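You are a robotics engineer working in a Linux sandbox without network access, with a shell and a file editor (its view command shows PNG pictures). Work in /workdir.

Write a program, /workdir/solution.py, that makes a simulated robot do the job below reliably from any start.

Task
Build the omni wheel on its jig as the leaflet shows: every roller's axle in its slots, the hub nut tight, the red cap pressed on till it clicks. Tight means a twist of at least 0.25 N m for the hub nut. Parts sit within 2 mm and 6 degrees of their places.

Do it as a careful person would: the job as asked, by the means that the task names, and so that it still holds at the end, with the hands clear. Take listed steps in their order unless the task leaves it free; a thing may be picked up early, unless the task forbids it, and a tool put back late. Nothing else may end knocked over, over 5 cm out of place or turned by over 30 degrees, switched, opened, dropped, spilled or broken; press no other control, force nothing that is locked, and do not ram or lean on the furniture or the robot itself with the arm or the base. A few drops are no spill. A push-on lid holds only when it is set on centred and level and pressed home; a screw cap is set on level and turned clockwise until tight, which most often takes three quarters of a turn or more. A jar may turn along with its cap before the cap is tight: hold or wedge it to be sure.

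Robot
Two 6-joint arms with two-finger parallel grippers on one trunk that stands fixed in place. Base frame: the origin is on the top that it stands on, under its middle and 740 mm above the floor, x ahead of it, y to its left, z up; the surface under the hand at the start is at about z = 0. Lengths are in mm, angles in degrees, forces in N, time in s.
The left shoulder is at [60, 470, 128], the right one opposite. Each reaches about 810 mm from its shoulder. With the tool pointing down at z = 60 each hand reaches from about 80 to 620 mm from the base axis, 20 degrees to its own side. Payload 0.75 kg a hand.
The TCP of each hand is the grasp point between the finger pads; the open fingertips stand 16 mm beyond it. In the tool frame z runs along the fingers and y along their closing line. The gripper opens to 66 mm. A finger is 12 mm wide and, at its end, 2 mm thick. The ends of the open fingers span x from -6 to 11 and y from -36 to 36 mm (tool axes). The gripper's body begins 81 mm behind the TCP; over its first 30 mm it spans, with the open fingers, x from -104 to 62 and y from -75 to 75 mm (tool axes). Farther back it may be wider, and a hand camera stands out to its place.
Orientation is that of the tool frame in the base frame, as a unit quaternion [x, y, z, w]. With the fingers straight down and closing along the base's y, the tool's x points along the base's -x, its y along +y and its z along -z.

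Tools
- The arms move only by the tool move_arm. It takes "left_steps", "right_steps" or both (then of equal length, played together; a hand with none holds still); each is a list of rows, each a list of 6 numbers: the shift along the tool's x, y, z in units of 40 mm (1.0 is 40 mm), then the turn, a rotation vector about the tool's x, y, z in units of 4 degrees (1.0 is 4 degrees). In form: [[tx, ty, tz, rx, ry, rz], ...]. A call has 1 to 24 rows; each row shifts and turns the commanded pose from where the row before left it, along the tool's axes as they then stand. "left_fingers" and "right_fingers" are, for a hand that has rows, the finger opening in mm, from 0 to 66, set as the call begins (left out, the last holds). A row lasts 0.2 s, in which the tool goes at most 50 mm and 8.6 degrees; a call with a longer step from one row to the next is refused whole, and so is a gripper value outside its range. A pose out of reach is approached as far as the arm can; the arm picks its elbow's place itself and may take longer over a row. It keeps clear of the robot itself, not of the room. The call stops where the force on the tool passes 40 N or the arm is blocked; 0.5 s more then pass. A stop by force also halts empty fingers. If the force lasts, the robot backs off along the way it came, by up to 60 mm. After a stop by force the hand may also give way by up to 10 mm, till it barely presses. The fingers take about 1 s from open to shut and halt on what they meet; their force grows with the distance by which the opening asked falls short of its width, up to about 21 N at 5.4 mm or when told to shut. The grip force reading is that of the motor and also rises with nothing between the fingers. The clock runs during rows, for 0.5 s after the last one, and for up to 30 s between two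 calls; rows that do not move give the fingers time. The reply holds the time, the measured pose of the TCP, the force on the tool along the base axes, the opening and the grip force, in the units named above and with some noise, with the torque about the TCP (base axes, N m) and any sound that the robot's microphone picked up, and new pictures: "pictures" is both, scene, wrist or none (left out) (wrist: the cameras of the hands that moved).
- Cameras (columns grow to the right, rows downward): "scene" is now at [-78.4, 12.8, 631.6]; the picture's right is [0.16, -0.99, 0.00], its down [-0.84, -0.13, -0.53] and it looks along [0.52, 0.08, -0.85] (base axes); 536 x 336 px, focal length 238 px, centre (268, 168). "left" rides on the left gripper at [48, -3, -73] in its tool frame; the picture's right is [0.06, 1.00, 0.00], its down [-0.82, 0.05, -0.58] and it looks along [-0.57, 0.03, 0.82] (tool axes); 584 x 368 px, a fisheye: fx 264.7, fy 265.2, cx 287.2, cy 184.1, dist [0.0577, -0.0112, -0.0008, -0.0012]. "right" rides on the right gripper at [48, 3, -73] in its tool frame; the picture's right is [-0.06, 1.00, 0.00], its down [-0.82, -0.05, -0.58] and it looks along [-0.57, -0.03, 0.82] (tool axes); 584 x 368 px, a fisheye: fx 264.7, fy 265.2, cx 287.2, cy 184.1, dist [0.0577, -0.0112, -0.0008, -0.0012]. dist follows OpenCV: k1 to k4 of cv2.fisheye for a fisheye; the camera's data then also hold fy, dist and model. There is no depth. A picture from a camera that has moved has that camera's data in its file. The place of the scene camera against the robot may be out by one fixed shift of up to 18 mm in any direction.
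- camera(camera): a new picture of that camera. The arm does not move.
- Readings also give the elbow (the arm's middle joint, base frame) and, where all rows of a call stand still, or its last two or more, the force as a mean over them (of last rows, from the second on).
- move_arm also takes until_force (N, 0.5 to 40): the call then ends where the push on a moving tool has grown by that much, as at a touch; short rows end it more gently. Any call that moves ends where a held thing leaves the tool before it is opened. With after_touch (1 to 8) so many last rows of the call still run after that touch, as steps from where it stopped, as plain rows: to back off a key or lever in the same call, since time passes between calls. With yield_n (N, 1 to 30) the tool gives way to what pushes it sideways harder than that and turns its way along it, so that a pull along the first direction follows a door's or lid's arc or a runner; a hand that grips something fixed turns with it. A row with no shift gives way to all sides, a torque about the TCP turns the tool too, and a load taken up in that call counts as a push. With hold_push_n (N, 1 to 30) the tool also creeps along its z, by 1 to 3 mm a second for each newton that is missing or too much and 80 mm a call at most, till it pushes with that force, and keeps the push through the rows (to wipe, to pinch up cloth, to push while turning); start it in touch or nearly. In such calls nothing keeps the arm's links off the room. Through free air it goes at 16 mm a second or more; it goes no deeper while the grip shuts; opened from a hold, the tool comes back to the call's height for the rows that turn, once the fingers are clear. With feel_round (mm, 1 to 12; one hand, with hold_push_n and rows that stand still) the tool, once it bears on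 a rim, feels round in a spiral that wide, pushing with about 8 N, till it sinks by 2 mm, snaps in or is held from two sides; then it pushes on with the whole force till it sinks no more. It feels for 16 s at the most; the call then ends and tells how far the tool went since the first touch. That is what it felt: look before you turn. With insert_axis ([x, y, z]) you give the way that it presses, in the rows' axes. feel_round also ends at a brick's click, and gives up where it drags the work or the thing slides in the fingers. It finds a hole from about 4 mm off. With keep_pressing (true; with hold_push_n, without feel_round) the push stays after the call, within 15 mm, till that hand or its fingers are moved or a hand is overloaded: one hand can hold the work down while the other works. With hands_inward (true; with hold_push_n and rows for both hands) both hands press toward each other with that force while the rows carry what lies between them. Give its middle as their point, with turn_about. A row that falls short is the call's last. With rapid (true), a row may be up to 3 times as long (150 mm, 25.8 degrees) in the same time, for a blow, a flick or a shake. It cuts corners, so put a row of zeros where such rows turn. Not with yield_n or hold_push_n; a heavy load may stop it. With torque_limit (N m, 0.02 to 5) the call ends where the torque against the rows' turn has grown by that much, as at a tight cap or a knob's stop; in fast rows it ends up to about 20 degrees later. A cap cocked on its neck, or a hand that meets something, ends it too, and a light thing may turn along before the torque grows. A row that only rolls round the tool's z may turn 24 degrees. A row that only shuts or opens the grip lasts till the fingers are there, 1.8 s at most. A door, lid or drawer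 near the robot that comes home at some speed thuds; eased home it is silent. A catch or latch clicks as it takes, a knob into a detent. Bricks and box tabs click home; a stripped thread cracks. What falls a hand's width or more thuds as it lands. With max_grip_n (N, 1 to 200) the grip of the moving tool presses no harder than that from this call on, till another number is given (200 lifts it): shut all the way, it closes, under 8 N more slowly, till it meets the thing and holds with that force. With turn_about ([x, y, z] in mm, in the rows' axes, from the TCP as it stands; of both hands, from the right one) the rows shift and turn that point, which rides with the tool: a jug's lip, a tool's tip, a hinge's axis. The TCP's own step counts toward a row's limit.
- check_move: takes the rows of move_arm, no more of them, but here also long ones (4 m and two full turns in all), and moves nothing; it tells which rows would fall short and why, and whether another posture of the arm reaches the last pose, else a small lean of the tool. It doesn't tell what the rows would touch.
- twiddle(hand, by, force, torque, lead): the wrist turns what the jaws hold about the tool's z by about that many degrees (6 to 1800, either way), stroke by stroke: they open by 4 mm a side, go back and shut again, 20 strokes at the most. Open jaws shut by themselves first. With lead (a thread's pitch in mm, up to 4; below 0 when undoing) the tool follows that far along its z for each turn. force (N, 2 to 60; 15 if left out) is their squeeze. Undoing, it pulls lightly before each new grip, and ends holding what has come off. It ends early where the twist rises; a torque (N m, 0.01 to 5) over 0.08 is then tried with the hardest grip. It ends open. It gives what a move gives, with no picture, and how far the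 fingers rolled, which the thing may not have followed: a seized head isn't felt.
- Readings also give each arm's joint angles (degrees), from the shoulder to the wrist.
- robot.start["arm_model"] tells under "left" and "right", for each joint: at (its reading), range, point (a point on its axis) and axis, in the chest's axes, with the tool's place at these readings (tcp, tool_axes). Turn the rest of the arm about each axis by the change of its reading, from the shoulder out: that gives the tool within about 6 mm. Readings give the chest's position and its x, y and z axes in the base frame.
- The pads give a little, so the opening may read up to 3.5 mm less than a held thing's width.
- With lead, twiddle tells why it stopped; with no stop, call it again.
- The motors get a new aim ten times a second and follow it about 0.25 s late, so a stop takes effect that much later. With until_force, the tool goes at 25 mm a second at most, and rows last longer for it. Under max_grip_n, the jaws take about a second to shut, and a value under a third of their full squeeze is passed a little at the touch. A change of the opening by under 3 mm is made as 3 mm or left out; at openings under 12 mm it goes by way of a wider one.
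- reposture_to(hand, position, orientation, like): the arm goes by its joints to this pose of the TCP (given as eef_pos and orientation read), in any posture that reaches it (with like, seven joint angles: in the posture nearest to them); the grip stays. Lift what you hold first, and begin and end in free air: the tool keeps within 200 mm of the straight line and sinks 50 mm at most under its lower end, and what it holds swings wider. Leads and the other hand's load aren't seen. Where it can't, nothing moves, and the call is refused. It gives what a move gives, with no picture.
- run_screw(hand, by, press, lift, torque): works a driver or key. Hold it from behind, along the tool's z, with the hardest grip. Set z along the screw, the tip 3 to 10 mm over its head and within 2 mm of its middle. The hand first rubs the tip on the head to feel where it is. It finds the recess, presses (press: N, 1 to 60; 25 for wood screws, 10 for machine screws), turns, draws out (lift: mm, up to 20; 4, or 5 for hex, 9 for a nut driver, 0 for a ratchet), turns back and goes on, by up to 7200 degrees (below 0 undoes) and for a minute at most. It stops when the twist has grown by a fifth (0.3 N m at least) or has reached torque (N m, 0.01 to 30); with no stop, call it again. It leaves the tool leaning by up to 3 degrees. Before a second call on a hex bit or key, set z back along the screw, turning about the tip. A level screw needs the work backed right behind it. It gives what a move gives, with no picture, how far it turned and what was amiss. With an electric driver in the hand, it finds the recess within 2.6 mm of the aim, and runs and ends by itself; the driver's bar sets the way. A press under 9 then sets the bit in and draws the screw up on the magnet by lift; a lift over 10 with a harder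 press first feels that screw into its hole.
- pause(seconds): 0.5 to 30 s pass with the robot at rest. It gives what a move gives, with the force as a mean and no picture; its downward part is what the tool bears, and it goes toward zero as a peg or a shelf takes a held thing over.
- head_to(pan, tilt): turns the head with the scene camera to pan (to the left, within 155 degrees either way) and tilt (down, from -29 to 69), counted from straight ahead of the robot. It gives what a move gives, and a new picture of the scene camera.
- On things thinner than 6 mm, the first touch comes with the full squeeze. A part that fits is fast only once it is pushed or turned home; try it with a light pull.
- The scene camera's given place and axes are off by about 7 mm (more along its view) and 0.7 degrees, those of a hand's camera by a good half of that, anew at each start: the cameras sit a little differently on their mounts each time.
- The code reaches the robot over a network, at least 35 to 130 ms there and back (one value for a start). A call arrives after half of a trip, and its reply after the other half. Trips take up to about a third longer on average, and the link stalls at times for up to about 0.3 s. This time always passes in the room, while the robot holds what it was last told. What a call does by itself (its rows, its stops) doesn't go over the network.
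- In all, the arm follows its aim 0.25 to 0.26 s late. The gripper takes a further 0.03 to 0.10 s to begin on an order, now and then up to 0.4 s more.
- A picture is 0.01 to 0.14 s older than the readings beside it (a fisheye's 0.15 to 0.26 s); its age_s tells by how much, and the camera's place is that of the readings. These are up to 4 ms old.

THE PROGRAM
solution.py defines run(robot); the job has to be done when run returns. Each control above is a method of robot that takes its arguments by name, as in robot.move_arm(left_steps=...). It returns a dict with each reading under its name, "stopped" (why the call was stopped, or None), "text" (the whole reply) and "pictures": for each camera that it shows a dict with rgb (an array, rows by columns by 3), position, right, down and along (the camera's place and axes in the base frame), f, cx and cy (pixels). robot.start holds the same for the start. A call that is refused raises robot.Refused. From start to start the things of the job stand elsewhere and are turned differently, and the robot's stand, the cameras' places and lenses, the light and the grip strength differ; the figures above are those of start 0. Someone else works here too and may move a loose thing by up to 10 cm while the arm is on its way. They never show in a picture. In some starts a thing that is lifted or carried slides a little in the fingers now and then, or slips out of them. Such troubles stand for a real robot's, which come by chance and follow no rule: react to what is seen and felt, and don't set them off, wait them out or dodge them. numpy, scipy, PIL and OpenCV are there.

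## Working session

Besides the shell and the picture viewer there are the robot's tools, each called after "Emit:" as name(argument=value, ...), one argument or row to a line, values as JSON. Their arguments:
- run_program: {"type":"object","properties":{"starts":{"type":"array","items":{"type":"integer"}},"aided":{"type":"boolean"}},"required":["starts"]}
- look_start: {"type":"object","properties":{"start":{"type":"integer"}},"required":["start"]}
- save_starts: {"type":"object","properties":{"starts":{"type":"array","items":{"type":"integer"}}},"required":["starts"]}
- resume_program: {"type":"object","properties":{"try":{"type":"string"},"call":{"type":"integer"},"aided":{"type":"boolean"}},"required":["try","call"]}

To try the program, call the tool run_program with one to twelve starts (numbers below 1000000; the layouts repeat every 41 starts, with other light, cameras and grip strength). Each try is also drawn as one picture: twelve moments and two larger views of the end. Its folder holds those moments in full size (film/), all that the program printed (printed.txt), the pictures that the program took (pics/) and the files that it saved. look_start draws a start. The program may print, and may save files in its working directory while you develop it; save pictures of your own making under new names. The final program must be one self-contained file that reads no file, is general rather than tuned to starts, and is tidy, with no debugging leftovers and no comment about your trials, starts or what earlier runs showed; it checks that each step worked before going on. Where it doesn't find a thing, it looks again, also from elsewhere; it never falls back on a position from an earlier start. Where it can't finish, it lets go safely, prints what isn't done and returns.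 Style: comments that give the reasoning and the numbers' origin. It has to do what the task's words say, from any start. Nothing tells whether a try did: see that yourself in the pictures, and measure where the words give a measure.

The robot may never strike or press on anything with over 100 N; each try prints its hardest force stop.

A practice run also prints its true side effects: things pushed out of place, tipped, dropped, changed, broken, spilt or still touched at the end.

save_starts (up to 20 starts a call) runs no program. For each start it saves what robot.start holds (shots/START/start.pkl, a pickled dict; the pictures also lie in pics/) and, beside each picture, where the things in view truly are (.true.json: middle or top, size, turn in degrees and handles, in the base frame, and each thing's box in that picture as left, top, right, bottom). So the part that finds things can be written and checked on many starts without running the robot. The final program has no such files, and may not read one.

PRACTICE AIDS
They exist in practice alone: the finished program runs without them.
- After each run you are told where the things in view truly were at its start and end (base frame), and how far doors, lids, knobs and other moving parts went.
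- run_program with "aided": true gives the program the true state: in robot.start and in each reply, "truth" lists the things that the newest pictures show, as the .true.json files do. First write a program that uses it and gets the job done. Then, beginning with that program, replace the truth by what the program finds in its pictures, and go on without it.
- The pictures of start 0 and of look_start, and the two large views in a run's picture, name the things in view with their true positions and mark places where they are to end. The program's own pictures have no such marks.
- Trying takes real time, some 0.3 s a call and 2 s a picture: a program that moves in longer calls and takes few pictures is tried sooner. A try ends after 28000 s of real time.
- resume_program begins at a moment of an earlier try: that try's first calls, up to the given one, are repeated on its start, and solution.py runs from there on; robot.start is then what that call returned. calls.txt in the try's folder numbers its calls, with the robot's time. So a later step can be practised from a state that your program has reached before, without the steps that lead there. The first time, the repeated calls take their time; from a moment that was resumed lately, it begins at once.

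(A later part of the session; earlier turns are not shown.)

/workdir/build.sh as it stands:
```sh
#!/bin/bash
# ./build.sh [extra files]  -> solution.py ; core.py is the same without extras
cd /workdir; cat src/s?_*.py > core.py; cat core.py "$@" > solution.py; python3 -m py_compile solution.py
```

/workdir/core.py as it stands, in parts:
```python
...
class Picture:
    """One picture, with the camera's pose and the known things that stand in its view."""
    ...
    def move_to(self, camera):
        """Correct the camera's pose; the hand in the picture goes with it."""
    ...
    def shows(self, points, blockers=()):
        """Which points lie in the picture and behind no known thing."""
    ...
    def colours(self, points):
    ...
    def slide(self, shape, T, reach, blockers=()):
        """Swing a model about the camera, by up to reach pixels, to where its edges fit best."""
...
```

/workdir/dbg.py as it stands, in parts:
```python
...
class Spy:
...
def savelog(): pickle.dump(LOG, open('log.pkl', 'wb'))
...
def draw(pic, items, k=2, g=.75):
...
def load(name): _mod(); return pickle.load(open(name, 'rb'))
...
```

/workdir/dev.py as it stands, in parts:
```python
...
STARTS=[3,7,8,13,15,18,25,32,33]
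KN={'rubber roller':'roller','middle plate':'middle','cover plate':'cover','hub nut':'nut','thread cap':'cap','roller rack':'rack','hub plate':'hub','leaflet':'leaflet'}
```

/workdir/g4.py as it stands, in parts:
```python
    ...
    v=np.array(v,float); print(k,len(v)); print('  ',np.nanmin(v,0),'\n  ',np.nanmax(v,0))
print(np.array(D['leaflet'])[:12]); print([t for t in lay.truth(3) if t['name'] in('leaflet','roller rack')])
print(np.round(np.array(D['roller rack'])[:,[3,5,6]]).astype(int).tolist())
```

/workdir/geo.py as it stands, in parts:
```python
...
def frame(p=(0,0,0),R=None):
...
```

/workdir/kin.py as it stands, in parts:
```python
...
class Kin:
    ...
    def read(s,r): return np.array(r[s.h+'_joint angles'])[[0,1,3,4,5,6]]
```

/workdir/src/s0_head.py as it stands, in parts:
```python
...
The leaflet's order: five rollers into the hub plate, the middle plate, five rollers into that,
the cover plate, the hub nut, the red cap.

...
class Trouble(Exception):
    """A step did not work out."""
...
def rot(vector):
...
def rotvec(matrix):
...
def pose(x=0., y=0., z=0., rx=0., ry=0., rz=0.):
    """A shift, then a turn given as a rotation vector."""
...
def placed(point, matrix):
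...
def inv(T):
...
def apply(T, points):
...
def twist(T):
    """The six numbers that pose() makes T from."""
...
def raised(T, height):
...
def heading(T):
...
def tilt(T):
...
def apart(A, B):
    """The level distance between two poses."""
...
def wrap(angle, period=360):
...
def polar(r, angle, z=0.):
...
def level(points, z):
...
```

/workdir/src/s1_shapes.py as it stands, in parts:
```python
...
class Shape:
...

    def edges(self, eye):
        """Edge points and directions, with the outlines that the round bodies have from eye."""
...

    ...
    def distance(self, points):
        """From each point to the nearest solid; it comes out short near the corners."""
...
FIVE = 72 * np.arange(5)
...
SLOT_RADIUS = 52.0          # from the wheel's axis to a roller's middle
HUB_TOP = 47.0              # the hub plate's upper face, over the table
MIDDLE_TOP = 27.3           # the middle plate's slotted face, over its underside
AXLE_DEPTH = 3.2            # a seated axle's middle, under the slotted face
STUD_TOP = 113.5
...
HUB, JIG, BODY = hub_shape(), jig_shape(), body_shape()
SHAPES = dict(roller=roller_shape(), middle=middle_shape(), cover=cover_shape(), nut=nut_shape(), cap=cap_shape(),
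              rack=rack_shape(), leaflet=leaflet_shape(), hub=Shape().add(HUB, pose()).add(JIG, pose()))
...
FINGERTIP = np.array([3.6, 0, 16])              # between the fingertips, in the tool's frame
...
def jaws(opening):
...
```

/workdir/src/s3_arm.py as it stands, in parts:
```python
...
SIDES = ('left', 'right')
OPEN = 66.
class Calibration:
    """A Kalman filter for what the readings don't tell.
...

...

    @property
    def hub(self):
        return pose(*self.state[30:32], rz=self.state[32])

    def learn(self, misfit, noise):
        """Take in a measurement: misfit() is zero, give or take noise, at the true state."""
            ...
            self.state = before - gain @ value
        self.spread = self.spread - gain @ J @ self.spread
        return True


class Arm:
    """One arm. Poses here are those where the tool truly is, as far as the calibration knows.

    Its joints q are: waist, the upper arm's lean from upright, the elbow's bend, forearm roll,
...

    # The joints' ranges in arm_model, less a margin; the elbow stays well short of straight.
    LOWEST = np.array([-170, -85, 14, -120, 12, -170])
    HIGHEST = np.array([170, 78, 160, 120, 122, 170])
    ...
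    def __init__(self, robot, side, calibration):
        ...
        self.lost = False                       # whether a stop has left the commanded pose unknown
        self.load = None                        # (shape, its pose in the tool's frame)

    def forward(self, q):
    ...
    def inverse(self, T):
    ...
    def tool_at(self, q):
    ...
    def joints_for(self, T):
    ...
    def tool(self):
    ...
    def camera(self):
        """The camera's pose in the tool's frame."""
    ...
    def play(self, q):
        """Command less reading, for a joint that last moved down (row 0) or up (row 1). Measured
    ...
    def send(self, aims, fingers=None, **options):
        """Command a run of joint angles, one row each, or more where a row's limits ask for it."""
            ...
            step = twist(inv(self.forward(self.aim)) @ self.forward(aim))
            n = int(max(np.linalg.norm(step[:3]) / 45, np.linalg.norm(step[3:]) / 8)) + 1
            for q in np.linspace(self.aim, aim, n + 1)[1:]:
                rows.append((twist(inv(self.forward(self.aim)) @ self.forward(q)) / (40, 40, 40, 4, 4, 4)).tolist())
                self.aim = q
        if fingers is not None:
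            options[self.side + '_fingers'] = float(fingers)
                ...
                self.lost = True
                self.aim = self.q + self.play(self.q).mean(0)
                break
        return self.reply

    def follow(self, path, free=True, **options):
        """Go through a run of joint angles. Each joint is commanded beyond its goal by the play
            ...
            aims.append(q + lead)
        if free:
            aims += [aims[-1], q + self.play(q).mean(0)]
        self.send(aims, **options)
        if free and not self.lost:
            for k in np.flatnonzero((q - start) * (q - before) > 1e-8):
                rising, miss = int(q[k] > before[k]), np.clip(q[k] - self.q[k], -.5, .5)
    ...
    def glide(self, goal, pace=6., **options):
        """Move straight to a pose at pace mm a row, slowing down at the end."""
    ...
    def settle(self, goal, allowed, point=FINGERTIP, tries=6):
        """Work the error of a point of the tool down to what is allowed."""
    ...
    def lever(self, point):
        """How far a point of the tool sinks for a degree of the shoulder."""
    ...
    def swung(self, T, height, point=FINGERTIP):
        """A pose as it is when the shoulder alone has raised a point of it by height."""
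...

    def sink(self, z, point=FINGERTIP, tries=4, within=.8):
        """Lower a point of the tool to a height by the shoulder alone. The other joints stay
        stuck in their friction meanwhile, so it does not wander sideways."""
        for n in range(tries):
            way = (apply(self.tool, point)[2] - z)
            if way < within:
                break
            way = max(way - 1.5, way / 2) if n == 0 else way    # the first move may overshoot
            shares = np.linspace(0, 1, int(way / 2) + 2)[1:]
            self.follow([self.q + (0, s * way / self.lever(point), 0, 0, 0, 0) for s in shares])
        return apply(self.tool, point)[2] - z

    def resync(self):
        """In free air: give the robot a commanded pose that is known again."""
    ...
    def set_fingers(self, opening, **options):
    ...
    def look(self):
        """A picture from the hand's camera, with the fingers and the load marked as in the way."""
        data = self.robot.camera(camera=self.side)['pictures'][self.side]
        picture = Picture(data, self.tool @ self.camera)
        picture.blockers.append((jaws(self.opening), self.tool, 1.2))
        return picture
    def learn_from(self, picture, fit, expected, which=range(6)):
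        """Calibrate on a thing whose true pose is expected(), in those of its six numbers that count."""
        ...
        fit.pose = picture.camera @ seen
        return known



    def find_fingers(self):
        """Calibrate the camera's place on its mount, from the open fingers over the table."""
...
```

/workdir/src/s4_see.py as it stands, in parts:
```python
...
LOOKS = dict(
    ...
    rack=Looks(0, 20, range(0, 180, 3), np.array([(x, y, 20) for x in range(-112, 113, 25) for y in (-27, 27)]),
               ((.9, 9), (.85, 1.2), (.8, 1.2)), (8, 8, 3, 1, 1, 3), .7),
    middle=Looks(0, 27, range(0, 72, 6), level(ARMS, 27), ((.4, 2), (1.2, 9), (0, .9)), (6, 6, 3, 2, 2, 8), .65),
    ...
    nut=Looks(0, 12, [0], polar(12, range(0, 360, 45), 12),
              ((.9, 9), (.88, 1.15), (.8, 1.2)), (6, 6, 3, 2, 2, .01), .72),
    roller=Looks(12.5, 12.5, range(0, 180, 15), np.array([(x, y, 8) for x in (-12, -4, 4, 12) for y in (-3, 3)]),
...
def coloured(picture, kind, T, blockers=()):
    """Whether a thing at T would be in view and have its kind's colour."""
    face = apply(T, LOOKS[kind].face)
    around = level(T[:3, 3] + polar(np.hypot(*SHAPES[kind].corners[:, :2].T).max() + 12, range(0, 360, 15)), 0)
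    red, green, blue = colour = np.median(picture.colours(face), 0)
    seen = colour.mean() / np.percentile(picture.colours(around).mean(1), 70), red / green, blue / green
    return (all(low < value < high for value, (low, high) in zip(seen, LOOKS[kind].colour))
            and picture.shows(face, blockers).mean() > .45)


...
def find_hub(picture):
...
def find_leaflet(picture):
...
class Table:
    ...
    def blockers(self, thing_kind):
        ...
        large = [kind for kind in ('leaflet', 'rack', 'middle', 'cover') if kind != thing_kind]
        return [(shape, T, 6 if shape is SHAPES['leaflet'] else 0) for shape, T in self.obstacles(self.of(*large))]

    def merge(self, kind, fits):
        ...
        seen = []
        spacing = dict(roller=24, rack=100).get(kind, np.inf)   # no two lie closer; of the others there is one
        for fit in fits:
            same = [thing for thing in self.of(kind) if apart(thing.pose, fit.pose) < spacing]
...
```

View /workdir/v/a.png

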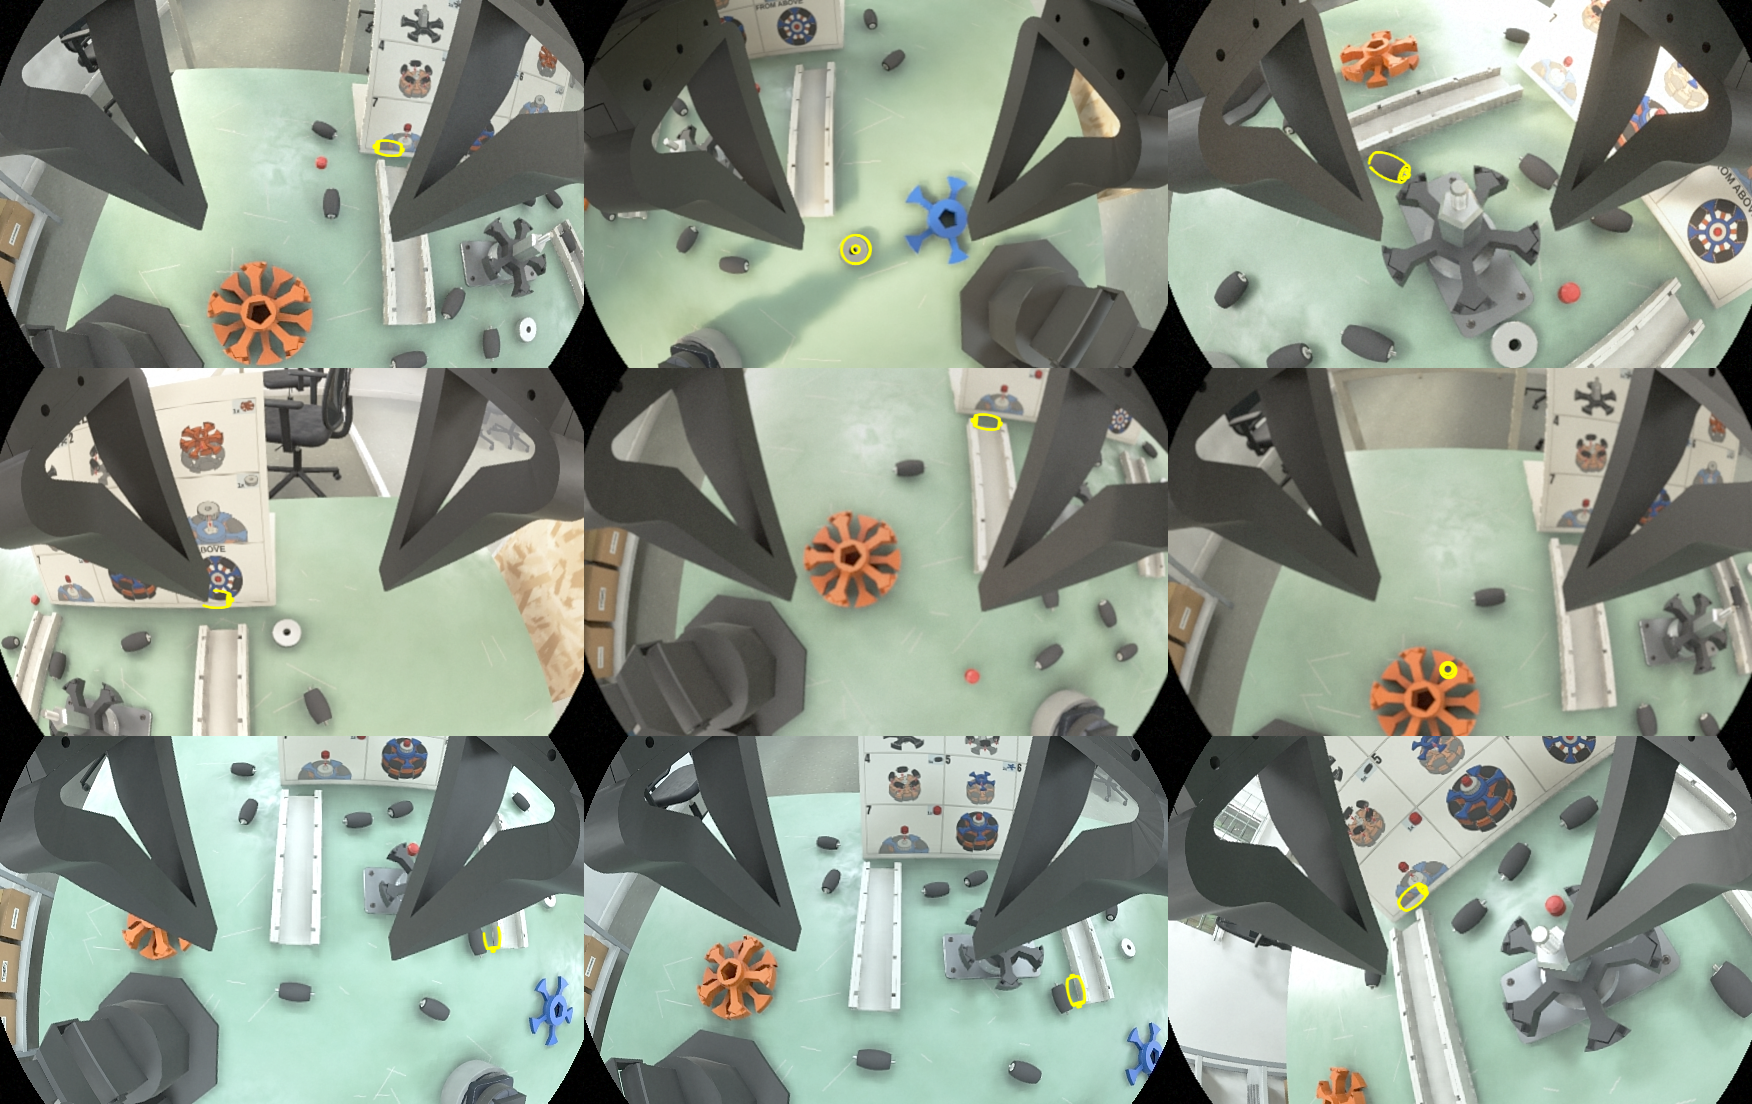

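```bash
cd /workdir && python3 - <<'E'
p='src/s4_see.py'; s=open(p).read()
s=s.replace("""    face = apply(T, LOOKS[kind].face)
    around = level(T[:3, 3] + polar(np.hypot(*SHAPES[kind].corners[:, :2].T).max() + 12, range(0, 360, 15)), 0)
    red, green, blue = colour = np.median(picture.colours(face), 0)
    seen = colour.mean() / np.percentile(picture.colours(around).mean(1), 70), red / green, blue / green
    return (all(low < value < high for value, (low, high) in zip(seen, LOOKS[kind].colour))
            and picture.shows(face, blockers).mean() > .45)
""","""    face = apply(T, LOOKS[kind].face)
    around = level(T[:3, 3] + polar(SHAPES[kind].radius + 12, range(0, 360, 15)), 0)
    red, green, blue = colour = np.median(picture.colours(face), 0)
    seen = colour.mean() / np.percentile(picture.colours(around).mean(1), 80), red / green, blue / green
    return (all(low < value < high for value, (low, high) in zip(seen, LOOKS[kind].colour))
            and picture.shows(face, blockers).mean() > .35)
""")
s=s.replace("((.9, 9), (.88, 1.15), (.8, 1.2)), (6, 6, 3, 2, 2, .01), .72)","((.65, 9), (.88, 1.15), (.8, 1.2)), (6, 6, 3, 2, 2, .01), .75)")
s=s.replace("((.9, 9), (.85, 1.2), (.8, 1.2)), (8, 8, 3, 1, 1, 3), .7)","((.7, 9), (.85, 1.2), (.8, 1.2)), (8, 8, 3, 1, 1, 3), .7)")
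s=s.replace("6 if shape is SHAPES['leaflet']","12 if shape is SHAPES['leaflet']")
s=s.replace("""        spacing = dict(roller=24, rack=100).get(kind, np.inf)   # no two lie closer; of the others there is one
""","""        spacing = max(24, SHAPES[kind].radius)  # no two of a kind lie closer than this
""")
open(p,'w').write(s)
p='src/s1_shapes.py'; s=open(p).read()
s=s.replace('''    def edges(self, eye):''','''    @property
    def radius(self):
        return np.hypot(self.corners[:, 0], self.corners[:, 1]).max()

    def edges(self, eye):''')
open(p,'w').write(s)

p='src/s3_arm.py'; s=open(p).read()
s=s.replace("LOWEST = np.array([-170, -85, 14,","LOWEST = np.array([-170, -85, 22,")
s=s.replace('''        self.spread = self.spread - gain @ J @ self.spread
        return True
''','''        self.spread = self.spread - gain @ J @ self.spread
        return True

    def loosen(self):
        """After a touch: the hub has 3 degrees of play on its jig, and the joints shift a little."""
        self.spread += np.diag(np.array(2 * ([.04] * 6 + [0] * 9) + [.2, .2, 2]) ** 2)
''')
s=s.replace("""        self.load = None                        # (shape, its pose in the tool's frame)
""","""        self.load = None                        # the thing in the fingers
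        self.held = None                        # its pose in the tool's frame
""")
s=s.replace("""            n = int(max(np.linalg.norm(step[:3]) / 45, np.linalg.norm(step[3:]) / 8)) + 1
            for q in np.linspace(self.aim, aim, n + 1)[1:]:
                rows.append((twist(inv(self.forward(self.aim)) @ self.forward(q)) / (40, 40, 40, 4, 4, 4)).tolist())
                self.aim = q
""","""            way = abs(aim - self.aim)
            n = way[5] / 22 if not way[:5].any() else max(np.linalg.norm(step[:3]) / 45, np.linalg.norm(step[3:]) / 8)
            for q in np.linspace(self.aim, aim, int(n) + 2)[1:]:
                step = twist(inv(self.forward(self.aim)) @ self.forward(q))
                rows.append((step / (40, 40, 40, 4, 4, 4)).round(7).tolist())
                self.aim = q
""")
s=s.replace("""                self.aim = self.q + self.play(self.q).mean(0)
                break
        return self.reply
""","""                self.aim = self.q + self.play(self.q).mean(0)
                raise Trouble(f"the {self.side} arm was stopped: {self.reply['stopped']}")
        return self.reply
""")
s=s.replace("        if free and not self.lost:\n","        if free:\n")
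s=s.replace('''        for n in range(tries):
            way = (apply(self.tool, point)[2] - z)
            if way < within:
                break
            way = max(way - 1.5, way / 2) if n == 0 else way    # the first move may overshoot
            shares = np.linspace(0, 1, int(way / 2) + 2)[1:]
            self.follow([self.q + (0, s * way / self.lever(point), 0, 0, 0, 0) for s in shares])
        return apply(self.tool, point)[2] - z
''','''        left, stuck = apply(self.tool, point)[2] - z, 0
        for n in range(4):
            if left < .8 or stuck == 2:
                break
            way = max(left - 1.5, left / 2) if n == 0 else left     # the first move may overshoot
            shares = np.linspace(0, 1, int(way / 2) + 2)[1:]
            self.follow([self.q + (0, s * way / self.lever(point), 0, 0, 0, 0) for s in shares])
            before, left = left, apply(self.tool, point)[2] - z
            stuck += before - left < way / 3
        return left

    def relax(self):
        """Stop pressing on whatever the hand touches."""
        self.send([self.q + self.play(self.q).mean(0)])

    def roll(self, angle):
        """Turn the hand about its own axis; gives the twist that it then feels, in N m."""
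        return abs(self.send([self.aim + (0, 0, 0, 0, 0, angle)])[self.side + '_wrist_torque'][2])
''').replace("def sink(self, z, point=FINGERTIP, tries=4, within=.8):","def sink(self, z, point=FINGERTIP):")
s=s.replace('''        """A picture from the hand's camera, with the fingers and the load marked as in the way."""''','''        """A picture from the hand's camera, with the fingers marked as in the way."""''')
s=s.replace("picture.blockers.append((jaws(self.opening), self.tool, 1.2))","picture.blockers.append((jaws(self.opening), self.tool, 1.))")
s=s.replace("        return known\n\n\n\n","        return known\n\n")
s=s.rstrip('\n')+'\n\n\n'
open(p,'w').write(s)
E
cat > src/s5_plan.py <<'E'
# ---------------------------------------------------------------------------------------------
# Planning grasps and ways
# ---------------------------------------------------------------------------------------------

class Room:
    """Obstacles, made ready for many tests."""

    def __init__(self, obstacles):
        self.items = [(shape, inv(T), apply(T, shape.skin)) for shape, T in obstacles]
        self.low = np.array([skin.min(0) for _, _, skin in self.items])
        self.high = np.array([skin.max(0) for _, _, skin in self.items])

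    def gap(self, shape, T, limit):
        """How far a shape keeps from all obstacles, or limit if it keeps farther."""
        corners = apply(T, shape.corners)
        low, high = corners.min(0) - limit, corners.max(0) + limit
        for k in np.flatnonzero((self.low < high).all(1) & (self.high > low).all(1)):
            other, back, skin = self.items[k]
            near = skin[((skin > low) & (skin < high)).all(1)]
            limit = min(other.distance(apply(back, corners)).min(), shape.distance(apply(inv(T), near)).min(initial=limit))
        return limit

    def hand_gap(self, T, opening, limit):
        """The same for a hand; its body, far from the fingertips, is less sure of its place."""
        if apply(T, jaws(opening).corners)[:, 2].min() < 1.5:       # the table
            return 0.
        return min(self.gap(jaws(opening), T, limit), self.gap(BODY, T, limit + 3) - 3)


def downward(x, y, z, yaw=0., pitch=0., roll=0.):
    """A tool pose that points down; a pitch above 0 swings the fingers toward the camera's side."""
    return pose(x, y, z, rz=yaw) @ pose(ry=180 + pitch) @ pose(rx=roll)


# held: the part's pose in the tool's frame; width: what the fingers shut on; before and after:
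# their opening when they take the part and when they leave it; cost: what speaks against it.
Grip = namedtuple('Grip', 'held width before after cost')


def grip(depth, z, yaw, pitch, width, before, after, cost=0.):
    """A grip that has the part's axis, at height z, so far behind the fingertips."""
    return Grip(pose(*FINGERTIP - (0, 0, depth)) @ inv(downward(0, 0, z, yaw, pitch)), width, before, after, cost)


PITCHES = (0, 12, -12, 24, -24)
GRIPS = dict(
    # Across the barrel; with less room, where it is tight; by the axle's ends, only to move it.
    roller=[grip(6.5, 0, 0, pitch, 25, 44, 32) for pitch in PITCHES]
    + [grip(5, 0, 0, pitch, 25, 33, 32, 1.5) for pitch in PITCHES + (36, -36)] + [grip(5, 0, 90, 0, 50, 62, 60, 3)],
    # The plates by their bosses, with the fingertips 2 mm over the arms.
    middle=[grip(0, 29.3 + abs(pitch) / 12, yaw, pitch, 39.4, 58, 52) for pitch in PITCHES for yaw in (0, 24, 48)],
    cover=[grip(0, 9.7 + abs(pitch) / 12, yaw, pitch, 52.4, OPEN, 62) for pitch in PITCHES for yaw in (0, 24, 48)],
    # These two are best held straight, for they are pushed onto the stud.
    nut=[grip(0, 3.5 + abs(pitch) / 12, 0, pitch, 38, 54, 48, abs(pitch) / 12) for pitch in PITCHES + (36, -36)],
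    cap=[grip(0, 3.5 + abs(pitch) / 12, 0, pitch, 18, 32, 28, abs(pitch) / 6) for pitch in PITCHES + (36, -36)])

# The turns that leave a part looking the same.
FIVEFOLD, ROUND = [pose(rz=turn) for turn in FIVE], [pose(rz=turn) for turn in range(0, 360, 20)]
SYMMETRIES = dict(roller=[pose(rz=flip) @ pose(rx=lean) for flip in (0, 180) for lean in (0, 9, -9, 16, -16, 28, -28)],
                  middle=FIVEFOLD, cover=FIVEFOLD, nut=ROUND, cap=ROUND)

# One way to have a part in the hand at a place: what it costs, and which of its turns it takes.
Way = namedtuple('Way', 'cost place turn')
NO_WAY = Way(np.inf, None, None)


def strain(arm, T):
    """What speaks against a tool pose: joints near their ends, a stretched arm, a leaning hand."""
    q = arm.joints_for(T)
    slack = min((q - arm.LOWEST).min(), (arm.HIGHEST - q).min())
    if slack < 4:
        return np.inf
    return .15 * max(0, 12 - slack) + .12 * max(0, 48 - q[2]) + .04 * (180 - tilt(T)) + .002 * abs(q[5] - arm.q[5])


def crowding(room, T, opening):
    """What speaks against going straight down to a tool pose: 0 with 8 mm to spare, 3 with 2 mm."""
    gap = room.hand_gap(T, opening, 8)
    if gap > 1:
        gap = min(gap, room.hand_gap(raised(T, 25), opening, 8))
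    return 8 / gap - 1 if gap > 1 else np.inf


def easiest(arm, room, places, held, opening, frame=np.eye(4), bound=np.inf):
    """The best way, under bound, to have a part at one of these places (things, given in frame)."""
    options = [(place, turn, frame @ place.pose @ turn @ inv(held)) for place in places for turn in SYMMETRIES[place.kind]]
    best = NO_WAY
    for cost, k in sorted((strain(arm, T), k) for k, (_, _, T) in enumerate(options)):
        if cost >= min(bound, best.cost):
            break
        place, turn, T = options[k]
        cost += crowding(room, T, opening)
        if cost < min(bound, best.cost):
            best = Way(cost, place, turn)
    return best


def ways_round(arm, end):
    """Runs of joint angles from where the arm is to end, the lowest and straightest first: a part
    that slips out should not fall far."""
    def lifted(q, height):
        tip = apply(arm.tool_at(q), FINGERTIP)
        return q - (0, max(0, height - tip[2]) / np.radians(np.hypot(*(tip - arm.shoulder)[:2])), 0, 0, 0, 0)

    for height in (0, 70, 105, 140, 175, 220, 280):
        first, last = lifted(arm.q, height), lifted(end, height)
        for inward in (0, 50, 100, 160, -50):
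            half = (first + last) / 2
            if inward:
                half[:3] = arm.joints_for(pose(*polar(-inward, half[0])) @ arm.tool_at(half))[:3]
            path, corners = [], [arm.q, first, half, last, end]
            for a, b in zip(corners, corners[1:]):
                rows = int(np.ceil((abs(b - a) / (3.5, 3, 3.5, 6, 6, 7)).max()))    # about 150 mm a second
                path += list(np.linspace(a, b, rows + 1)[1:])
            yield np.array([arm.q] + path)


def route(arm, room, goal, opening):
    """A way to a tool pose that keeps 15 mm clear, or less only near its ends."""
    def gap(T):
        clear = room.hand_gap(T, opening, 15)
        return min(clear, room.gap(arm.load.shape, T @ arm.held, 15)) if arm.load else clear

    ends = [(T[:3, 3], gap(T)) for T in (arm.tool, goal)]
    for path in ways_round(arm, arm.joints_for(goal)):
        if ((path[1:] > arm.LOWEST) & (path[1:] < arm.HIGHEST)).all() and all(
                gap(T) > min(15, *(clear + .2 * np.linalg.norm(T[:3, 3] - at) for at, clear in ends)) - 1.5
                for T in map(arm.tool_at, path)):
            return [*path[1:-1], path[-1] + .3 * (path[-2:][0] - path[-1]), path[-1]]
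    raise Trouble(f'the {arm.side} arm has no clear way')


E
cat > src/s6_job.py <<'E'
# ---------------------------------------------------------------------------------------------
# The job
# ---------------------------------------------------------------------------------------------

COVER_SEAT = HUB_TOP + MIDDLE_TOP
THREAD_START = 101.8        # the nut slides down the stud this far before its thread takes
NUT_SEAT = COVER_SEAT + 18.5
THREAD_PITCH = 1.5
CAP_SEAT = 106.3

# The heights over its seat from which a part comes straight down, and at which it has to enter
# something: a roller's barrel goes between two arms, then its axle into their slots; the plates
# go over the post, and the cover then over the middle plate's boss; nut and cap go over the stud.
CLEAR = dict(roller=32, middle=78, cover=51, nut=32, cap=27)
GATES = dict(roller=(12.4, 5.2), middle=(45,), cover=(18, 9), nut=(STUD_TOP - THREAD_START,), cap=(STUD_TOP - CAP_SEAT,))

RELAY = 5.                  # the cost of setting a part down and taking it anew
NEAR_WHEEL = 125.           # closer to its axis, the grown wheel is in the way of a grasp


def stages():
    """The parts' seats in the hub's frame, in the leaflet's order."""
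    def rollers(turn, face):
        return [Thing('roller', pose(*polar(SLOT_RADIUS, a, face - AXLE_DEPTH), rz=a + 90)) for a in turn + FIVE]

    return [('the lower rollers', rollers(36, HUB_TOP)),
            ('the middle plate', [Thing('middle', pose(z=HUB_TOP))]),
            ('the upper rollers', rollers(0, COVER_SEAT)),
            ('the cover plate', [Thing('cover', pose(z=COVER_SEAT))]),
            ('the hub nut', [Thing('nut', pose(z=THREAD_START))]),
            ('the red cap', [Thing('cap', pose(z=CAP_SEAT))])]


class Job:
    def __init__(self, robot):
        self.robot, self.calibration = robot, Calibration()
        self.arms = [Arm(robot, side, self.calibration) for side in SIDES]
        self.table = Table(self.calibration, [arm.shoulder for arm in self.arms])
        self.stages = stages()
        self.busy = None                        # the arm that is not parked
        self.surveys = 0

    @property
    def hub(self):
        return self.calibration.hub

    @property
    def loose(self):
        """The kinds of which some are not built in yet."""
        return {seat.kind for _, seats in self.stages for seat in seats if seat not in self.table.built}

    @property
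    def near_arm(self):
        return min(self.arms, key=lambda arm: np.hypot(*(arm.shoulder - self.hub[:3, 3])[:2]))

    def room(self, without=None):
        return Room(self.table.obstacles([thing for thing in self.table.things if thing is not without]))

    # ----- moving about -----

    def travel(self, arm, goal, fingers=None):
        if self.busy not in (None, arm):
            self.park(self.busy)
        self.busy = arm
        if arm.lost:
            arm.resync()
        arm.follow(route(arm, self.room(), goal, max(arm.opening, fingers or 0)), fingers=fingers)

    def park(self, arm):
        """Out to the side, where it is clear of the other arm and of the scene camera's view."""
        self.travel(arm, downward(arm.shoulder[0] + 220, arm.shoulder[1], 260), OPEN)
        self.busy = None

    def over_wheel(self, arm, z, yaw, pitch=0., roll=0.):
        """Hold the empty hand over the wheel; an arm that has far to reach leans it outward."""
        away = (self.hub[:3, 3] - arm.shoulder)[:2]
        bearing, lean = np.degrees(np.arctan2(away[1], away[0])), max(0, np.hypot(*away) - 480) / 5
        T = downward(*self.hub[:2, 3], z, bearing + yaw, pitch, roll) @ pose(x=15)
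        for extra in range(0, 30, 3):
            goal = placed(T[:3, 3], rot(polar(-lean - extra, bearing + 90)) @ T[:3, :3])
            if arm.slack(goal) > 2:
                break
        self.travel(arm, goal, OPEN)

    # ----- looking -----

    def look_round(self, arm):
        picture = arm.look()
        self.table.spot(picture, self.loose)
        return picture

    def see_wheel(self, arm, picture, reach=8, blockers=(), without=None):
        """Calibrate on the wheel, and give its pose as this picture shows it."""
        wheel = self.table.wheel(without)
        fit = picture.fit(wheel, picture.slide(wheel, self.hub, reach, blockers), (5, 5, 5, 3, 3, 3), blockers=blockers)
        # With fewer edge points in view, a fit is worth less than the calibration that there is.
        if fit.count > 120 and fit.score > .5 and arm.learn_from(picture, fit, lambda: self.hub):
            return picture.fit(wheel, fit.pose, (1, 1, 1, .5, .5, 1), (1.5, 1, .8), blockers, prior=self.hub).pose
        return None

    def see_load(self, arm, picture):
        """Measure how the part lies in the fingers: it may have slid there."""
        if arm.opening < arm.grip.width - 6:
            raise Trouble(f'the {arm.load.kind} has left the fingers')
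        shape, looks, expected = arm.load.shape, LOOKS[arm.load.kind], arm.tool @ arm.held
        blockers = [(self.table.wheel(), self.hub, -1)]
        doubt = np.where(np.array(looks.doubt) < 1, .01, (2, 2, 2, 3, 3, 3))
        fit = picture.fit(shape, expected, doubt, blockers=blockers)
        if fit.score < .75:
            seeds = [arm.tool @ pose(*FINGERTIP, ry=swing) @ pose(*(0, 0, slip) - FINGERTIP) @ arm.held
                     for swing in (-10, 0, 10) for slip in (0, 4)]
            fit = max([fit] + [picture.fit(shape, picture.slide(shape, T, 16), 2 * doubt, blockers=blockers) for T in seeds],
                      key=lambda fit: fit.score)
        if fit.score < .45:
            raise Trouble(f'the {arm.load.kind} is not seen in the fingers')
        arm.held = inv(arm.tool) @ fit.pose

    def sight(self, arm):
        """Measure the part in the fingers and the wheel in one picture; gives the wheel's pose."""
        picture = arm.look()
        self.see_load(arm, picture)
        seen = inv(picture.camera) @ arm.tool @ arm.held
        picture.blockers.append((arm.load.shape, arm.tool @ arm.held, 1.5))
        wheel = self.see_wheel(arm, picture)
        arm.held = arm.camera @ seen
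        return self.hub if wheel is None else wheel

    def see_scene(self):
        """The scene camera's picture and the hub in it, from other head turns if need be."""
        pan, down = self.robot.start['head pan, tilt']
        for turn in (0, 15, -15):
            reply = self.robot.head_to(pan=pan + turn, tilt=down) if turn else self.robot.camera(camera='scene')
            picture = Picture(reply['pictures']['scene'])
            for fit in find_hub(picture):
                return picture, fit.pose
        raise Trouble('the hub plate is not to be seen')

    def calibrate(self, arm):
        """Four views of the hub, with the wrist turned far between them, tell the joints apart."""
        pictures, views = [], [(215, 0), (170, 80, 8, 10), (165, -80, 12, -8), (160, 0, 25)]
        for view in views + [(z + 25, yaw + 30) for z, yaw, *_ in views]:
            self.over_wheel(arm, *view)
            picture = arm.look()
            if pictures:
                known = self.see_wheel(arm, picture, 40) is not None
            else:
                fits = [fit for fit in find_hub(picture) if abs(wrap(heading(fit.pose) - heading(self.hub), 180)) < 20]
                for fit in fits[:1]:
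                    fit.pose = fit.pose @ pose(rz=wrap(heading(self.hub) - heading(fit.pose)) // 36 * 0)
                known = fits and arm.learn_from(picture, fits[0], lambda: self.hub)
            pictures += [picture] * bool(known)
            if len(pictures) == len(views):
                return pictures
        raise Trouble(f'the {arm.side} hand does not see the hub plate')

    def survey(self, arm):
        """Look over an arm's half of the table; each time from other places."""
        side, n = np.sign(arm.shoulder[1]), self.surveys
        y, yaw = [(260, 0), (130, -25), (380, 20)][n % 3]
        for x, pitch in ((190, 22), (190, 3), (270, 0), (370, -4)):
            self.travel(arm, downward(x, side * y, 275 - 25 * (n // 3 % 2), side * yaw, pitch), OPEN)
            self.look_round(arm)

    def begin(self):
        for arm in self.arms:
            self.calibration.state[30] = -2000
            self.park(arm)
            arm.resync()
            if not any(arm.find_fingers() for _ in range(3)):
                raise Trouble(f'the {arm.side} hand does not see its fingers')
        scene, hub = self.see_scene()
        self.calibration.state[30:] = *hub[:2, 3], heading(hub)
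        for arm in self.arms:
            pictures = self.calibrate(arm)
            if not self.table.things:           # the hub now shows how far off the scene camera is
                scene.move_to(pose(*self.hub[:3, 3] - hub[:3, 3]) @ scene.camera)
                self.table.merge('leaflet', find_leaflet(scene)[:1])
                self.table.merge('rack', recognise(scene, 'rack', candidates(scene, 'rack', 4)))
            for picture in pictures:
                self.table.spot(picture, self.loose)
            self.survey(arm)
        self.surveys += 1

    # ----- taking and leaving parts -----

    def choose(self, things, seats):
        """The cheapest arm, grip and way to take one of these things, on to one of the seats."""
        best, room = None, self.room()
        least = np.inf
        for arm in self.arms:
            for grip in GRIPS[things[0].kind]:
                onward = easiest(arm, room, seats, grip.held, grip.after, self.hub, RELAY).cost
                for thing in things:
                    cost = (grip.cost + min(onward, RELAY) + 2 * thing.failures + .3 * (arm is not self.busy)
                            - 6 * (apart(thing.pose, self.hub) < NEAR_WHEEL))
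                    if cost < least:
                        way = easiest(arm, self.room(thing), [thing], grip.held, grip.before, bound=least - cost)
                        if cost + way.cost < least:
                            least, best = cost + way.cost, (arm, grip, way)
        if best is None:
            raise Trouble(f'no {things[0].kind} can be reached')
        return best

    def take(self, arm, grip, way):
        """Pick a thing up. Gives False where a closer look shows that the plan does not hold."""
        thing = way.place

        def grasp():
            return thing.pose @ way.turn @ inv(grip.held)

        for height in (70, 25):
            planned = grasp()
            if height == 25:
                arm.glide(raised(planned, height), 12)
            elif np.linalg.norm(arm.tool[:3, 3] - raised(planned, height)[:3, 3]) > 0:
                self.travel(arm, raised(planned, height), grip.before)
            self.look_round(arm)
            if (thing not in self.table.things or apart(planned, grasp()) > height / 2.5
                    or strain(arm, grasp()) + crowding(self.room(thing), grasp(), grip.before) > way.cost + 3):
                return False
        goal = grasp()
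        depth = apply(goal, FINGERTIP)[2]
        arm.glide(arm.swung(goal, 11), 5)
        arm.settle(arm.swung(goal, apply(arm.tool, FINGERTIP)[2] - depth), (.9, .9, 3, 1, 1, 1.5))
        if arm.sink(depth) > 2.5:
            raise Trouble(f'the fingers do not get down to the {thing.kind}')
        arm.set_fingers(0)
        arm.load, arm.grip, arm.held = thing, grip, inv(arm.tool) @ thing.pose @ way.turn
        arm.held[1, 3] = 0                      # the fingers centre it
        self.table.things.remove(thing)
        if not grip.width - 5 < arm.opening < grip.width + 3:
            raise Trouble(f'the fingers have not got the {thing.kind}')
        arm.glide(raised(arm.tool, 40), 8)
        self.see_load(arm, arm.look())
        return True

    def leave(self, arm):
        """Open the fingers and draw them straight up."""
        arm.relax()
        arm.set_fingers(arm.grip.after)
        arm.load = None
        arm.glide(raised(arm.tool, 38), 5)

    def free_spots(self, arm):
        """Places on the table for the part in the hand, which the arm nearer the wheel reaches too."""
        thing = arm.load
        spots = np.array([(x, y, 10.) for x in range(80, 460, 20) for y in range(-360, 361, 20)])
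        clear = np.min([shape.distance(apply(inv(T), spots)) for shape, T in self.table.obstacles(self.table.things)], 0)
        clear = np.minimum(clear - thing.shape.radius, np.hypot(*(spots - self.hub[:3, 3])[:, :2].T) - NEAR_WHEEL + 30)
        cost = 4 * np.maximum(0, 45 - clear) + .1 * np.hypot(*(spots - arm.tool[:3, 3])[:, :2].T)
        for user in (arm, self.near_arm):
            cost += np.maximum(0, abs(np.hypot(*(spots - user.shoulder)[:, :2].T) - 380) - 90)
        turns = range(0, 180, 30) if thing.kind == 'roller' else [0]
        return [Thing(thing.kind, pose(x, y, LOOKS[thing.kind].rest, rz=turn))
                for x, y, _ in spots[np.argsort(np.where(clear > 8, cost, np.inf))[:4]] for turn in turns]

    def set_down(self, arm):
        """Lay the part in the hand on a free spot of the table."""
        thing = arm.load
        way = easiest(arm, self.room(), self.free_spots(arm), arm.held, arm.grip.before)
        if way is NO_WAY:
            raise Trouble(f'there is no room for the {thing.kind}')
        goal = way.place.pose @ way.turn @ inv(arm.held)
        self.travel(arm, raised(goal, 45))
        arm.glide(arm.swung(goal, 8), 8)
        arm.sink(apply(goal, FINGERTIP)[2] - 2)         # here the table's height is sure to 2 mm
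        self.leave(arm)
        thing.pose = way.place.pose
        self.table.things.append(thing)
        self.look_round(arm)

    # ----- building parts in -----

    def enter(self, arm, seat, gate):
        """Bring the part in the hand through a gate, so high over its seat (a pose on the wheel)."""
        def over_seat():
            return (arm.tool @ arm.held)[2, 3] - (wheel @ seat)[2, 3]

        wheel = self.hub
        # The measured miss is a few tenths of a mm; later tries feel about by a little more.
        for aside in ((0, 0), (0, 0), (.7, .7), (-.7, -.7), (.7, -.7), (-.7, .7)):
            def goal(height):
                return arm.swung(pose(*aside, gate - 1) @ wheel @ seat @ inv(arm.held), height - gate + 1, arm.held[:3, 3])

            if not gate + 2.5 < over_seat() < gate + 6:
                arm.glide(goal(gate + 4.5), 4)
            wheel = self.sight(arm)
            arm.settle(goal(np.clip(over_seat(), gate + 3, gate + 6)), (.5, .5, 2, .6, .6, .8), arm.held[:3, 3])
            arm.sink((wheel @ seat)[2, 3] + gate - 4, arm.held[:3, 3])
            self.calibration.loosen()
            if over_seat() < gate - 2:
                return wheel
        raise Trouble(f'the {arm.load.kind} does not go in')

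    def lower(self, arm, goal):
        """Let a part that is guided now straight down, till it is home or sticks."""
        def left():
            return (arm.tool @ arm.held)[2, 3] - goal[2, 3]

        while left() > 1:
            before = left()
            step = min(before + .5, 8)
            arm.glide(raised(goal, before - step) @ inv(arm.held), 2.5, free=False)
            if before - left() < step / 3:
                break

    def press(self, arm, travel):
        """Push straight down till the cap clicks. The soft joints give about 1.2 N for each mm
        that the command goes on; the robot would break off at 40 N."""
        floor, force = arm.tool[2, 3] - travel, arm.side + '_force'
        for _ in range(40):
            reply = arm.send([arm.inverse(raised(arm.forward(arm.aim), -1.5))])
            if 'snap' in str(reply.get('heard')):
                return True
            if np.linalg.norm(reply[force]) > 35 or arm.tool[2, 3] < floor:
                break
        return False

    def build_in(self, arm, way):
        kind, seat = arm.load.kind, way.place.pose @ way.turn
        self.travel(arm, raised(self.hub @ seat, CLEAR[kind]) @ inv(arm.held))
        self.sight(arm)
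        for gate in GATES[kind]:
            wheel = self.enter(arm, seat, gate)
        if kind == 'cap':
            self.clicked = self.press(arm, 8)
        else:
            self.lower(arm, wheel @ seat)
        thing = arm.load
        self.leave(arm)
        self.calibration.loosen()
        self.table.built.append(way.place)
        self.judge(arm, [way.place])

    def measure(self, picture, wheel, seat):
        """The fit of the part at a seat, in the wheel's frame."""
        looks, blockers = LOOKS[seat.kind], [(self.table.wheel(seat), wheel, .3)]
        doubt = np.where(np.array(looks.doubt) < 1, .01, (1.5, 1.5, 3, 3, 4, 4))
        fit = max((picture.fit(seat.shape, raised(wheel @ seat.pose, height), doubt, (3, 2, 1.5, 1, .8), blockers)
                   for height in (0, 3, 6)), key=lambda fit: fit.score)
        fit.pose = inv(wheel) @ fit.pose
        return fit

    def judge(self, arm, seats):
        picture = arm.look()
        single = seats[0] if len(seats) == 1 else None
        blockers = [(single.shape, self.hub @ single.pose, 1.5)] if single else []
        wheel = self.see_wheel(arm, picture, blockers=blockers, without=single)
        for seat in seats:
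            fit = self.measure(picture, self.hub if wheel is None else wheel, seat)
            self.note(seat, fit)

    def note(self, seat, fit):
        pass

    def tighten(self, seat):
        """Turn the nut down, stroke by stroke with the wrist's roll."""
        arm, tip = self.near_arm, np.array([0, 0, FINGERTIP[2]])
        bearing = np.degrees(np.arctan2(*(self.hub[:3, 3] - arm.shoulder)[1::-1]))

        def grasp():
            return pose(*(self.hub @ seat.pose)[:3, 3] + (0, 0, 3.5), rz=heading(arm.tool @ pose(ry=180))) @ pose(z=tip[2], ry=180)

        self.travel(arm, downward(*self.hub[:2, 3], seat.pose[2, 3] + 55, bearing), 50)
        arm.glide(grasp(), 5)
        for _ in range(12):
            arm.roll(-160 - arm.q[5])
            picture = arm.look()
            wheel = self.see_wheel(arm, picture)
            fit = self.measure(picture, self.hub if wheel is None else wheel, seat)
            self.note(seat, fit)
            if fit.score < .5:
                raise Trouble('the nut is not on its stud')
            seat.pose = pose(z=fit.pose[2, 3])
            arm.settle(grasp(), (.5, .5, 1.2, .6, .6, 30), tip)
            arm.set_fingers(0)
            # Its height is sure to about 1 mm; over that it runs freely.
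            free = np.clip((seat.pose[2, 3] - NUT_SEAT - 1.2) / THREAD_PITCH * 360, 0, 160 - arm.q[5])
            twists = [arm.roll(free)]
            while arm.q[5] < 158 and twists[-1] < .42 and not (len(twists) > 6 and twists[-1] < twists[-6] + .02 > .3):
                twists.append(arm.roll(8 if twists[-1] < .13 else 2.5))
            print(np.round(twists, 2))
            arm.set_fingers(50)
            self.calibration.loosen()
            if twists[-1] > .34:
                arm.glide(raised(arm.tool, 40), 5)
                return
        raise Trouble('the nut does not get tight')

    def fetch(self, things, seats):
        """Take one of the things and build it in, or else lay it where that is easier."""
        arm, grip, way = self.choose(things, seats)
        if self.take(arm, grip, way):
            way = easiest(arm, self.room(), seats, arm.held, grip.after, self.hub, RELAY + 2)
            if way is NO_WAY:
                self.set_down(arm)
            else:
                self.build_in(arm, way)

    def recover(self):
        arm = self.busy
        if arm.load and arm.opening > arm.grip.width - 6:
            arm.glide(raised(arm.tool, 50), 6)
            arm.load.failures += 1
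            self.set_down(arm)
        else:
            arm.load = None
            arm.set_fingers(max(arm.opening, arm.grip.after))
            arm.glide(raised(arm.tool, 50), 6)
            self.look_round(arm)

    def stage(self, seats):
        kind = seats[0].kind
        for _ in range(8 + 4 * len(seats)):
            free = [seat for seat in seats if seat not in self.table.built]
            try:
                if not free:
                    if kind == 'nut':
                        self.tighten(seats[0])
                    return
                early = [t for t in self.table.of('nut', 'cap') if t.kind != kind and apart(t.pose, self.hub) < NEAR_WHEEL]
                if early:
                    self.fetch(early[:1], [])
                elif self.table.of(kind):
                    self.fetch(self.table.of(kind), free)
                else:
                    for arm in self.arms:
                        self.survey(arm)
                    self.surveys += 1
            except Trouble as trouble:
                print(trouble)
                self.recover()
        raise Trouble('too many tries')

    def work(self):
        self.begin()
        for name, seats in self.stages:
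            self.stage(seats)
        self.park(self.busy)


def run(robot):
    Job(robot).work()
E
cat > hook.py <<'E'


# ---- development hooks ----
import traceback, functools
OUT = open('out.txt', 'w'); SPY = [None]; NS = [0]
def P(*a): print(f'[{SPY[0].n} {SPY[0].t:.0f}s]', *a, file=OUT, flush=True)
def print(*a, **k): builtins.print(*a, **k) if k else (P('SAY', *a))
def save(pic, *items):
    NS[0] += 1; cv2.imwrite(f'd{NS[0]:03d}.jpg', draw(pic, items), [cv2.IMWRITE_JPEG_QUALITY, 80]); return f'd{NS[0]}'
KN = {'rubber roller': 'roller', 'middle plate': 'middle', 'cover plate': 'cover', 'hub nut': 'nut', 'thread cap': 'cap', 'roller rack': 'rack', 'hub plate': 'hub'}
def true_near(kind, p):
    L = [t for t in SPY[0].truth if KN.get(t['name']) == kind]
    if not L: return None
    t = min(L, key=lambda t: np.linalg.norm(np.array(t['centre']) - p)); return t['centre'], t['yaw'], t['tilt']
def hook(cls, name, after=None, before=None):
    f = getattr(cls, name)
    @functools.wraps(f)
    def g(*a, **k):
        if before: before(*a, **k)
        r = f(*a, **k)
        if after: after(r, *a, **k)
        return r
    setattr(cls, name, g)
LAST = {}
def _fit(r, pic, shape, *a, **k): LAST.setdefault('fits', []).append((shape, r))
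hook(Picture, 'fit', _fit)
def _clear(*a, **k): LAST['fits'] = []; LAST['t'] = time.process_time()
def _wheel(r, job, arm, pic, *a, **k):
    sh, f = LAST['fits'][0]
    P('   wheel', arm.side[0], round(f.score, 2), f.count, 'NONE' if r is None else twist(inv(job.hub) @ r), 'yaw', round(heading(job.hub) % 360, 1), save(pic, (sh, f.pose if r is None else r)) if r is None or SAVE else '')
hook(Job, 'see_wheel', _wheel, _clear)
def _load0(job, arm, pic): _clear(); LAST['held'] = arm.held.copy()
def _load(r, job, arm, pic):
    f = max((f for _, f in LAST['fits']), key=lambda f: f.score); d = twist(inv(LAST['held']) @ arm.held)
    P('   held', arm.opening, round(f.score, 2), f.count, d, save(pic, (arm.load.shape, f.pose)) if SAVE or f.score < .7 or abs(d).max() > 3 else '')
hook(Job, 'see_load', _load, _load0)
def _choose(r, job, things, seats):
    arm, g, way = r; T = way.place.pose @ way.turn @ inv(g.held)
    P('CHOOSE', way.place.kind, arm.side, twist(way.place.pose)[[0, 1, 2, 5]], 'grip', [x is g for x in GRIPS[way.place.kind]].index(True), 'cost', round(way.cost, 2), 'lean', round(180 - tilt(T)), 'of', len(things), 'cpu', round(time.process_time() - LAST['t'], 1))
hook(Job, 'choose', _choose, _clear)
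hook(Job, 'take', lambda r, job, arm, g, way: P(' took', r, arm.opening))
hook(Job, 'set_down', lambda r, job, arm: P(' set down', twist(job.table.things[-1].pose)))
hook(Job, 'build_in', None, lambda job, arm, way: P(' build', twist(way.place.pose)[:3], 'cost', round(way.cost, 2), 'q', arm.joints_for(job.hub @ way.place.pose @ way.turn @ inv(arm.held))))
def _sink(r, arm, *a, **k): P('   sink left', round(r, 1), arm.reply[arm.side + '_force'])
hook(Arm, 'sink', _sink)
def _settle0(arm, *a, **k): LAST['n'] = SPY[0].n
def _settle(r, arm, goal, allowed, point=FINGERTIP, **k): P('   settle', SPY[0].n - LAST['n'], apply(arm.tool, point) - apply(goal, point), rotvec(arm.tool[:3, :3] @ goal[:3, :3].T))
hook(Arm, 'settle', _settle, _settle0)
hook(Job, 'lower', lambda r, job, arm, goal: P('   lowered', twist(inv(goal) @ arm.tool @ arm.held), arm.reply[arm.side + '_force']))
hook(Job, 'press', lambda r, job, arm, *a: P('   pressed', r, arm.reply[arm.side + '_force'], true_near('cap', arm.tool[:3, 3])))
def _measure(f, job, pic, wheel, seat):
    P('  SEAT', seat.kind, round(f.score, 2), f.count, twist(inv(seat.pose) @ f.pose), true_near(seat.kind, (wheel @ f.pose)[:3, 3]), save(pic, (seat.shape, wheel @ f.pose, [(job.table.wheel(seat), wheel, .3)])))
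hook(Job, 'measure', _measure)
def _spot0(tab, pic, kinds): LAST['old'] = {id(t): (t, t.pose.copy()) for t in tab.things}
def _spot(r, tab, pic, kinds):
    new = [t for t in tab.things if id(t) not in LAST['old']]; gone = [t for t, _ in LAST['old'].values() if t not in tab.things]
    if new or gone: P('   spot', *[f'+{t.kind}{t.pose[:2, 3].round()}' for t in new], *[f'-{t.kind}{t.pose[:2, 3].round()}' for t in gone], save(pic, *[(t.shape, t.pose) for t in new + gone]) if gone else '')
hook(Table, 'spot', _spot, _spot0)
hook(Job, 'begin', lambda r, job: P('BEGUN', job.calibration.state[30:], sorted(t.kind for t in job.table.things)))
SAVE = False
_run = run
def run(robot):
    SPY[0] = Spy(robot)
    try: _run(SPY[0])
    except Exception: P(traceback.format_exc()); builtins.print(traceback.format_exc()[-600:])
    finally: savelog(); P('END cpu', round(time.process_time()))
E
python3 - <<'E'
import pickle
s=pickle.load(open('/workdir/shots/0/start.pkl','rb')); print(s.keys()); print(s['head pan, tilt'] if 'head pan, tilt' in s else None)
E
./build.sh dbg.py hook.py
```

```text
dict_keys(['stopped', 'text', 't', 'left_eef_pos', 'left_orientation', 'left_force', 'left_wrist_torque', 'left_grip_width', 'left_grasp_force', 'left_joint angles', 'left_elbow', 'right_eef_pos', 'right_orientation', 'right_force', 'right_wrist_torque', 'right_grip_width', 'right_grasp_force', 'right_joint angles', 'right_elbow', 'chest position', 'chest axes', 'head pan, tilt', 'pictures', 'arm_model'])
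[8.9, 58.1]
```

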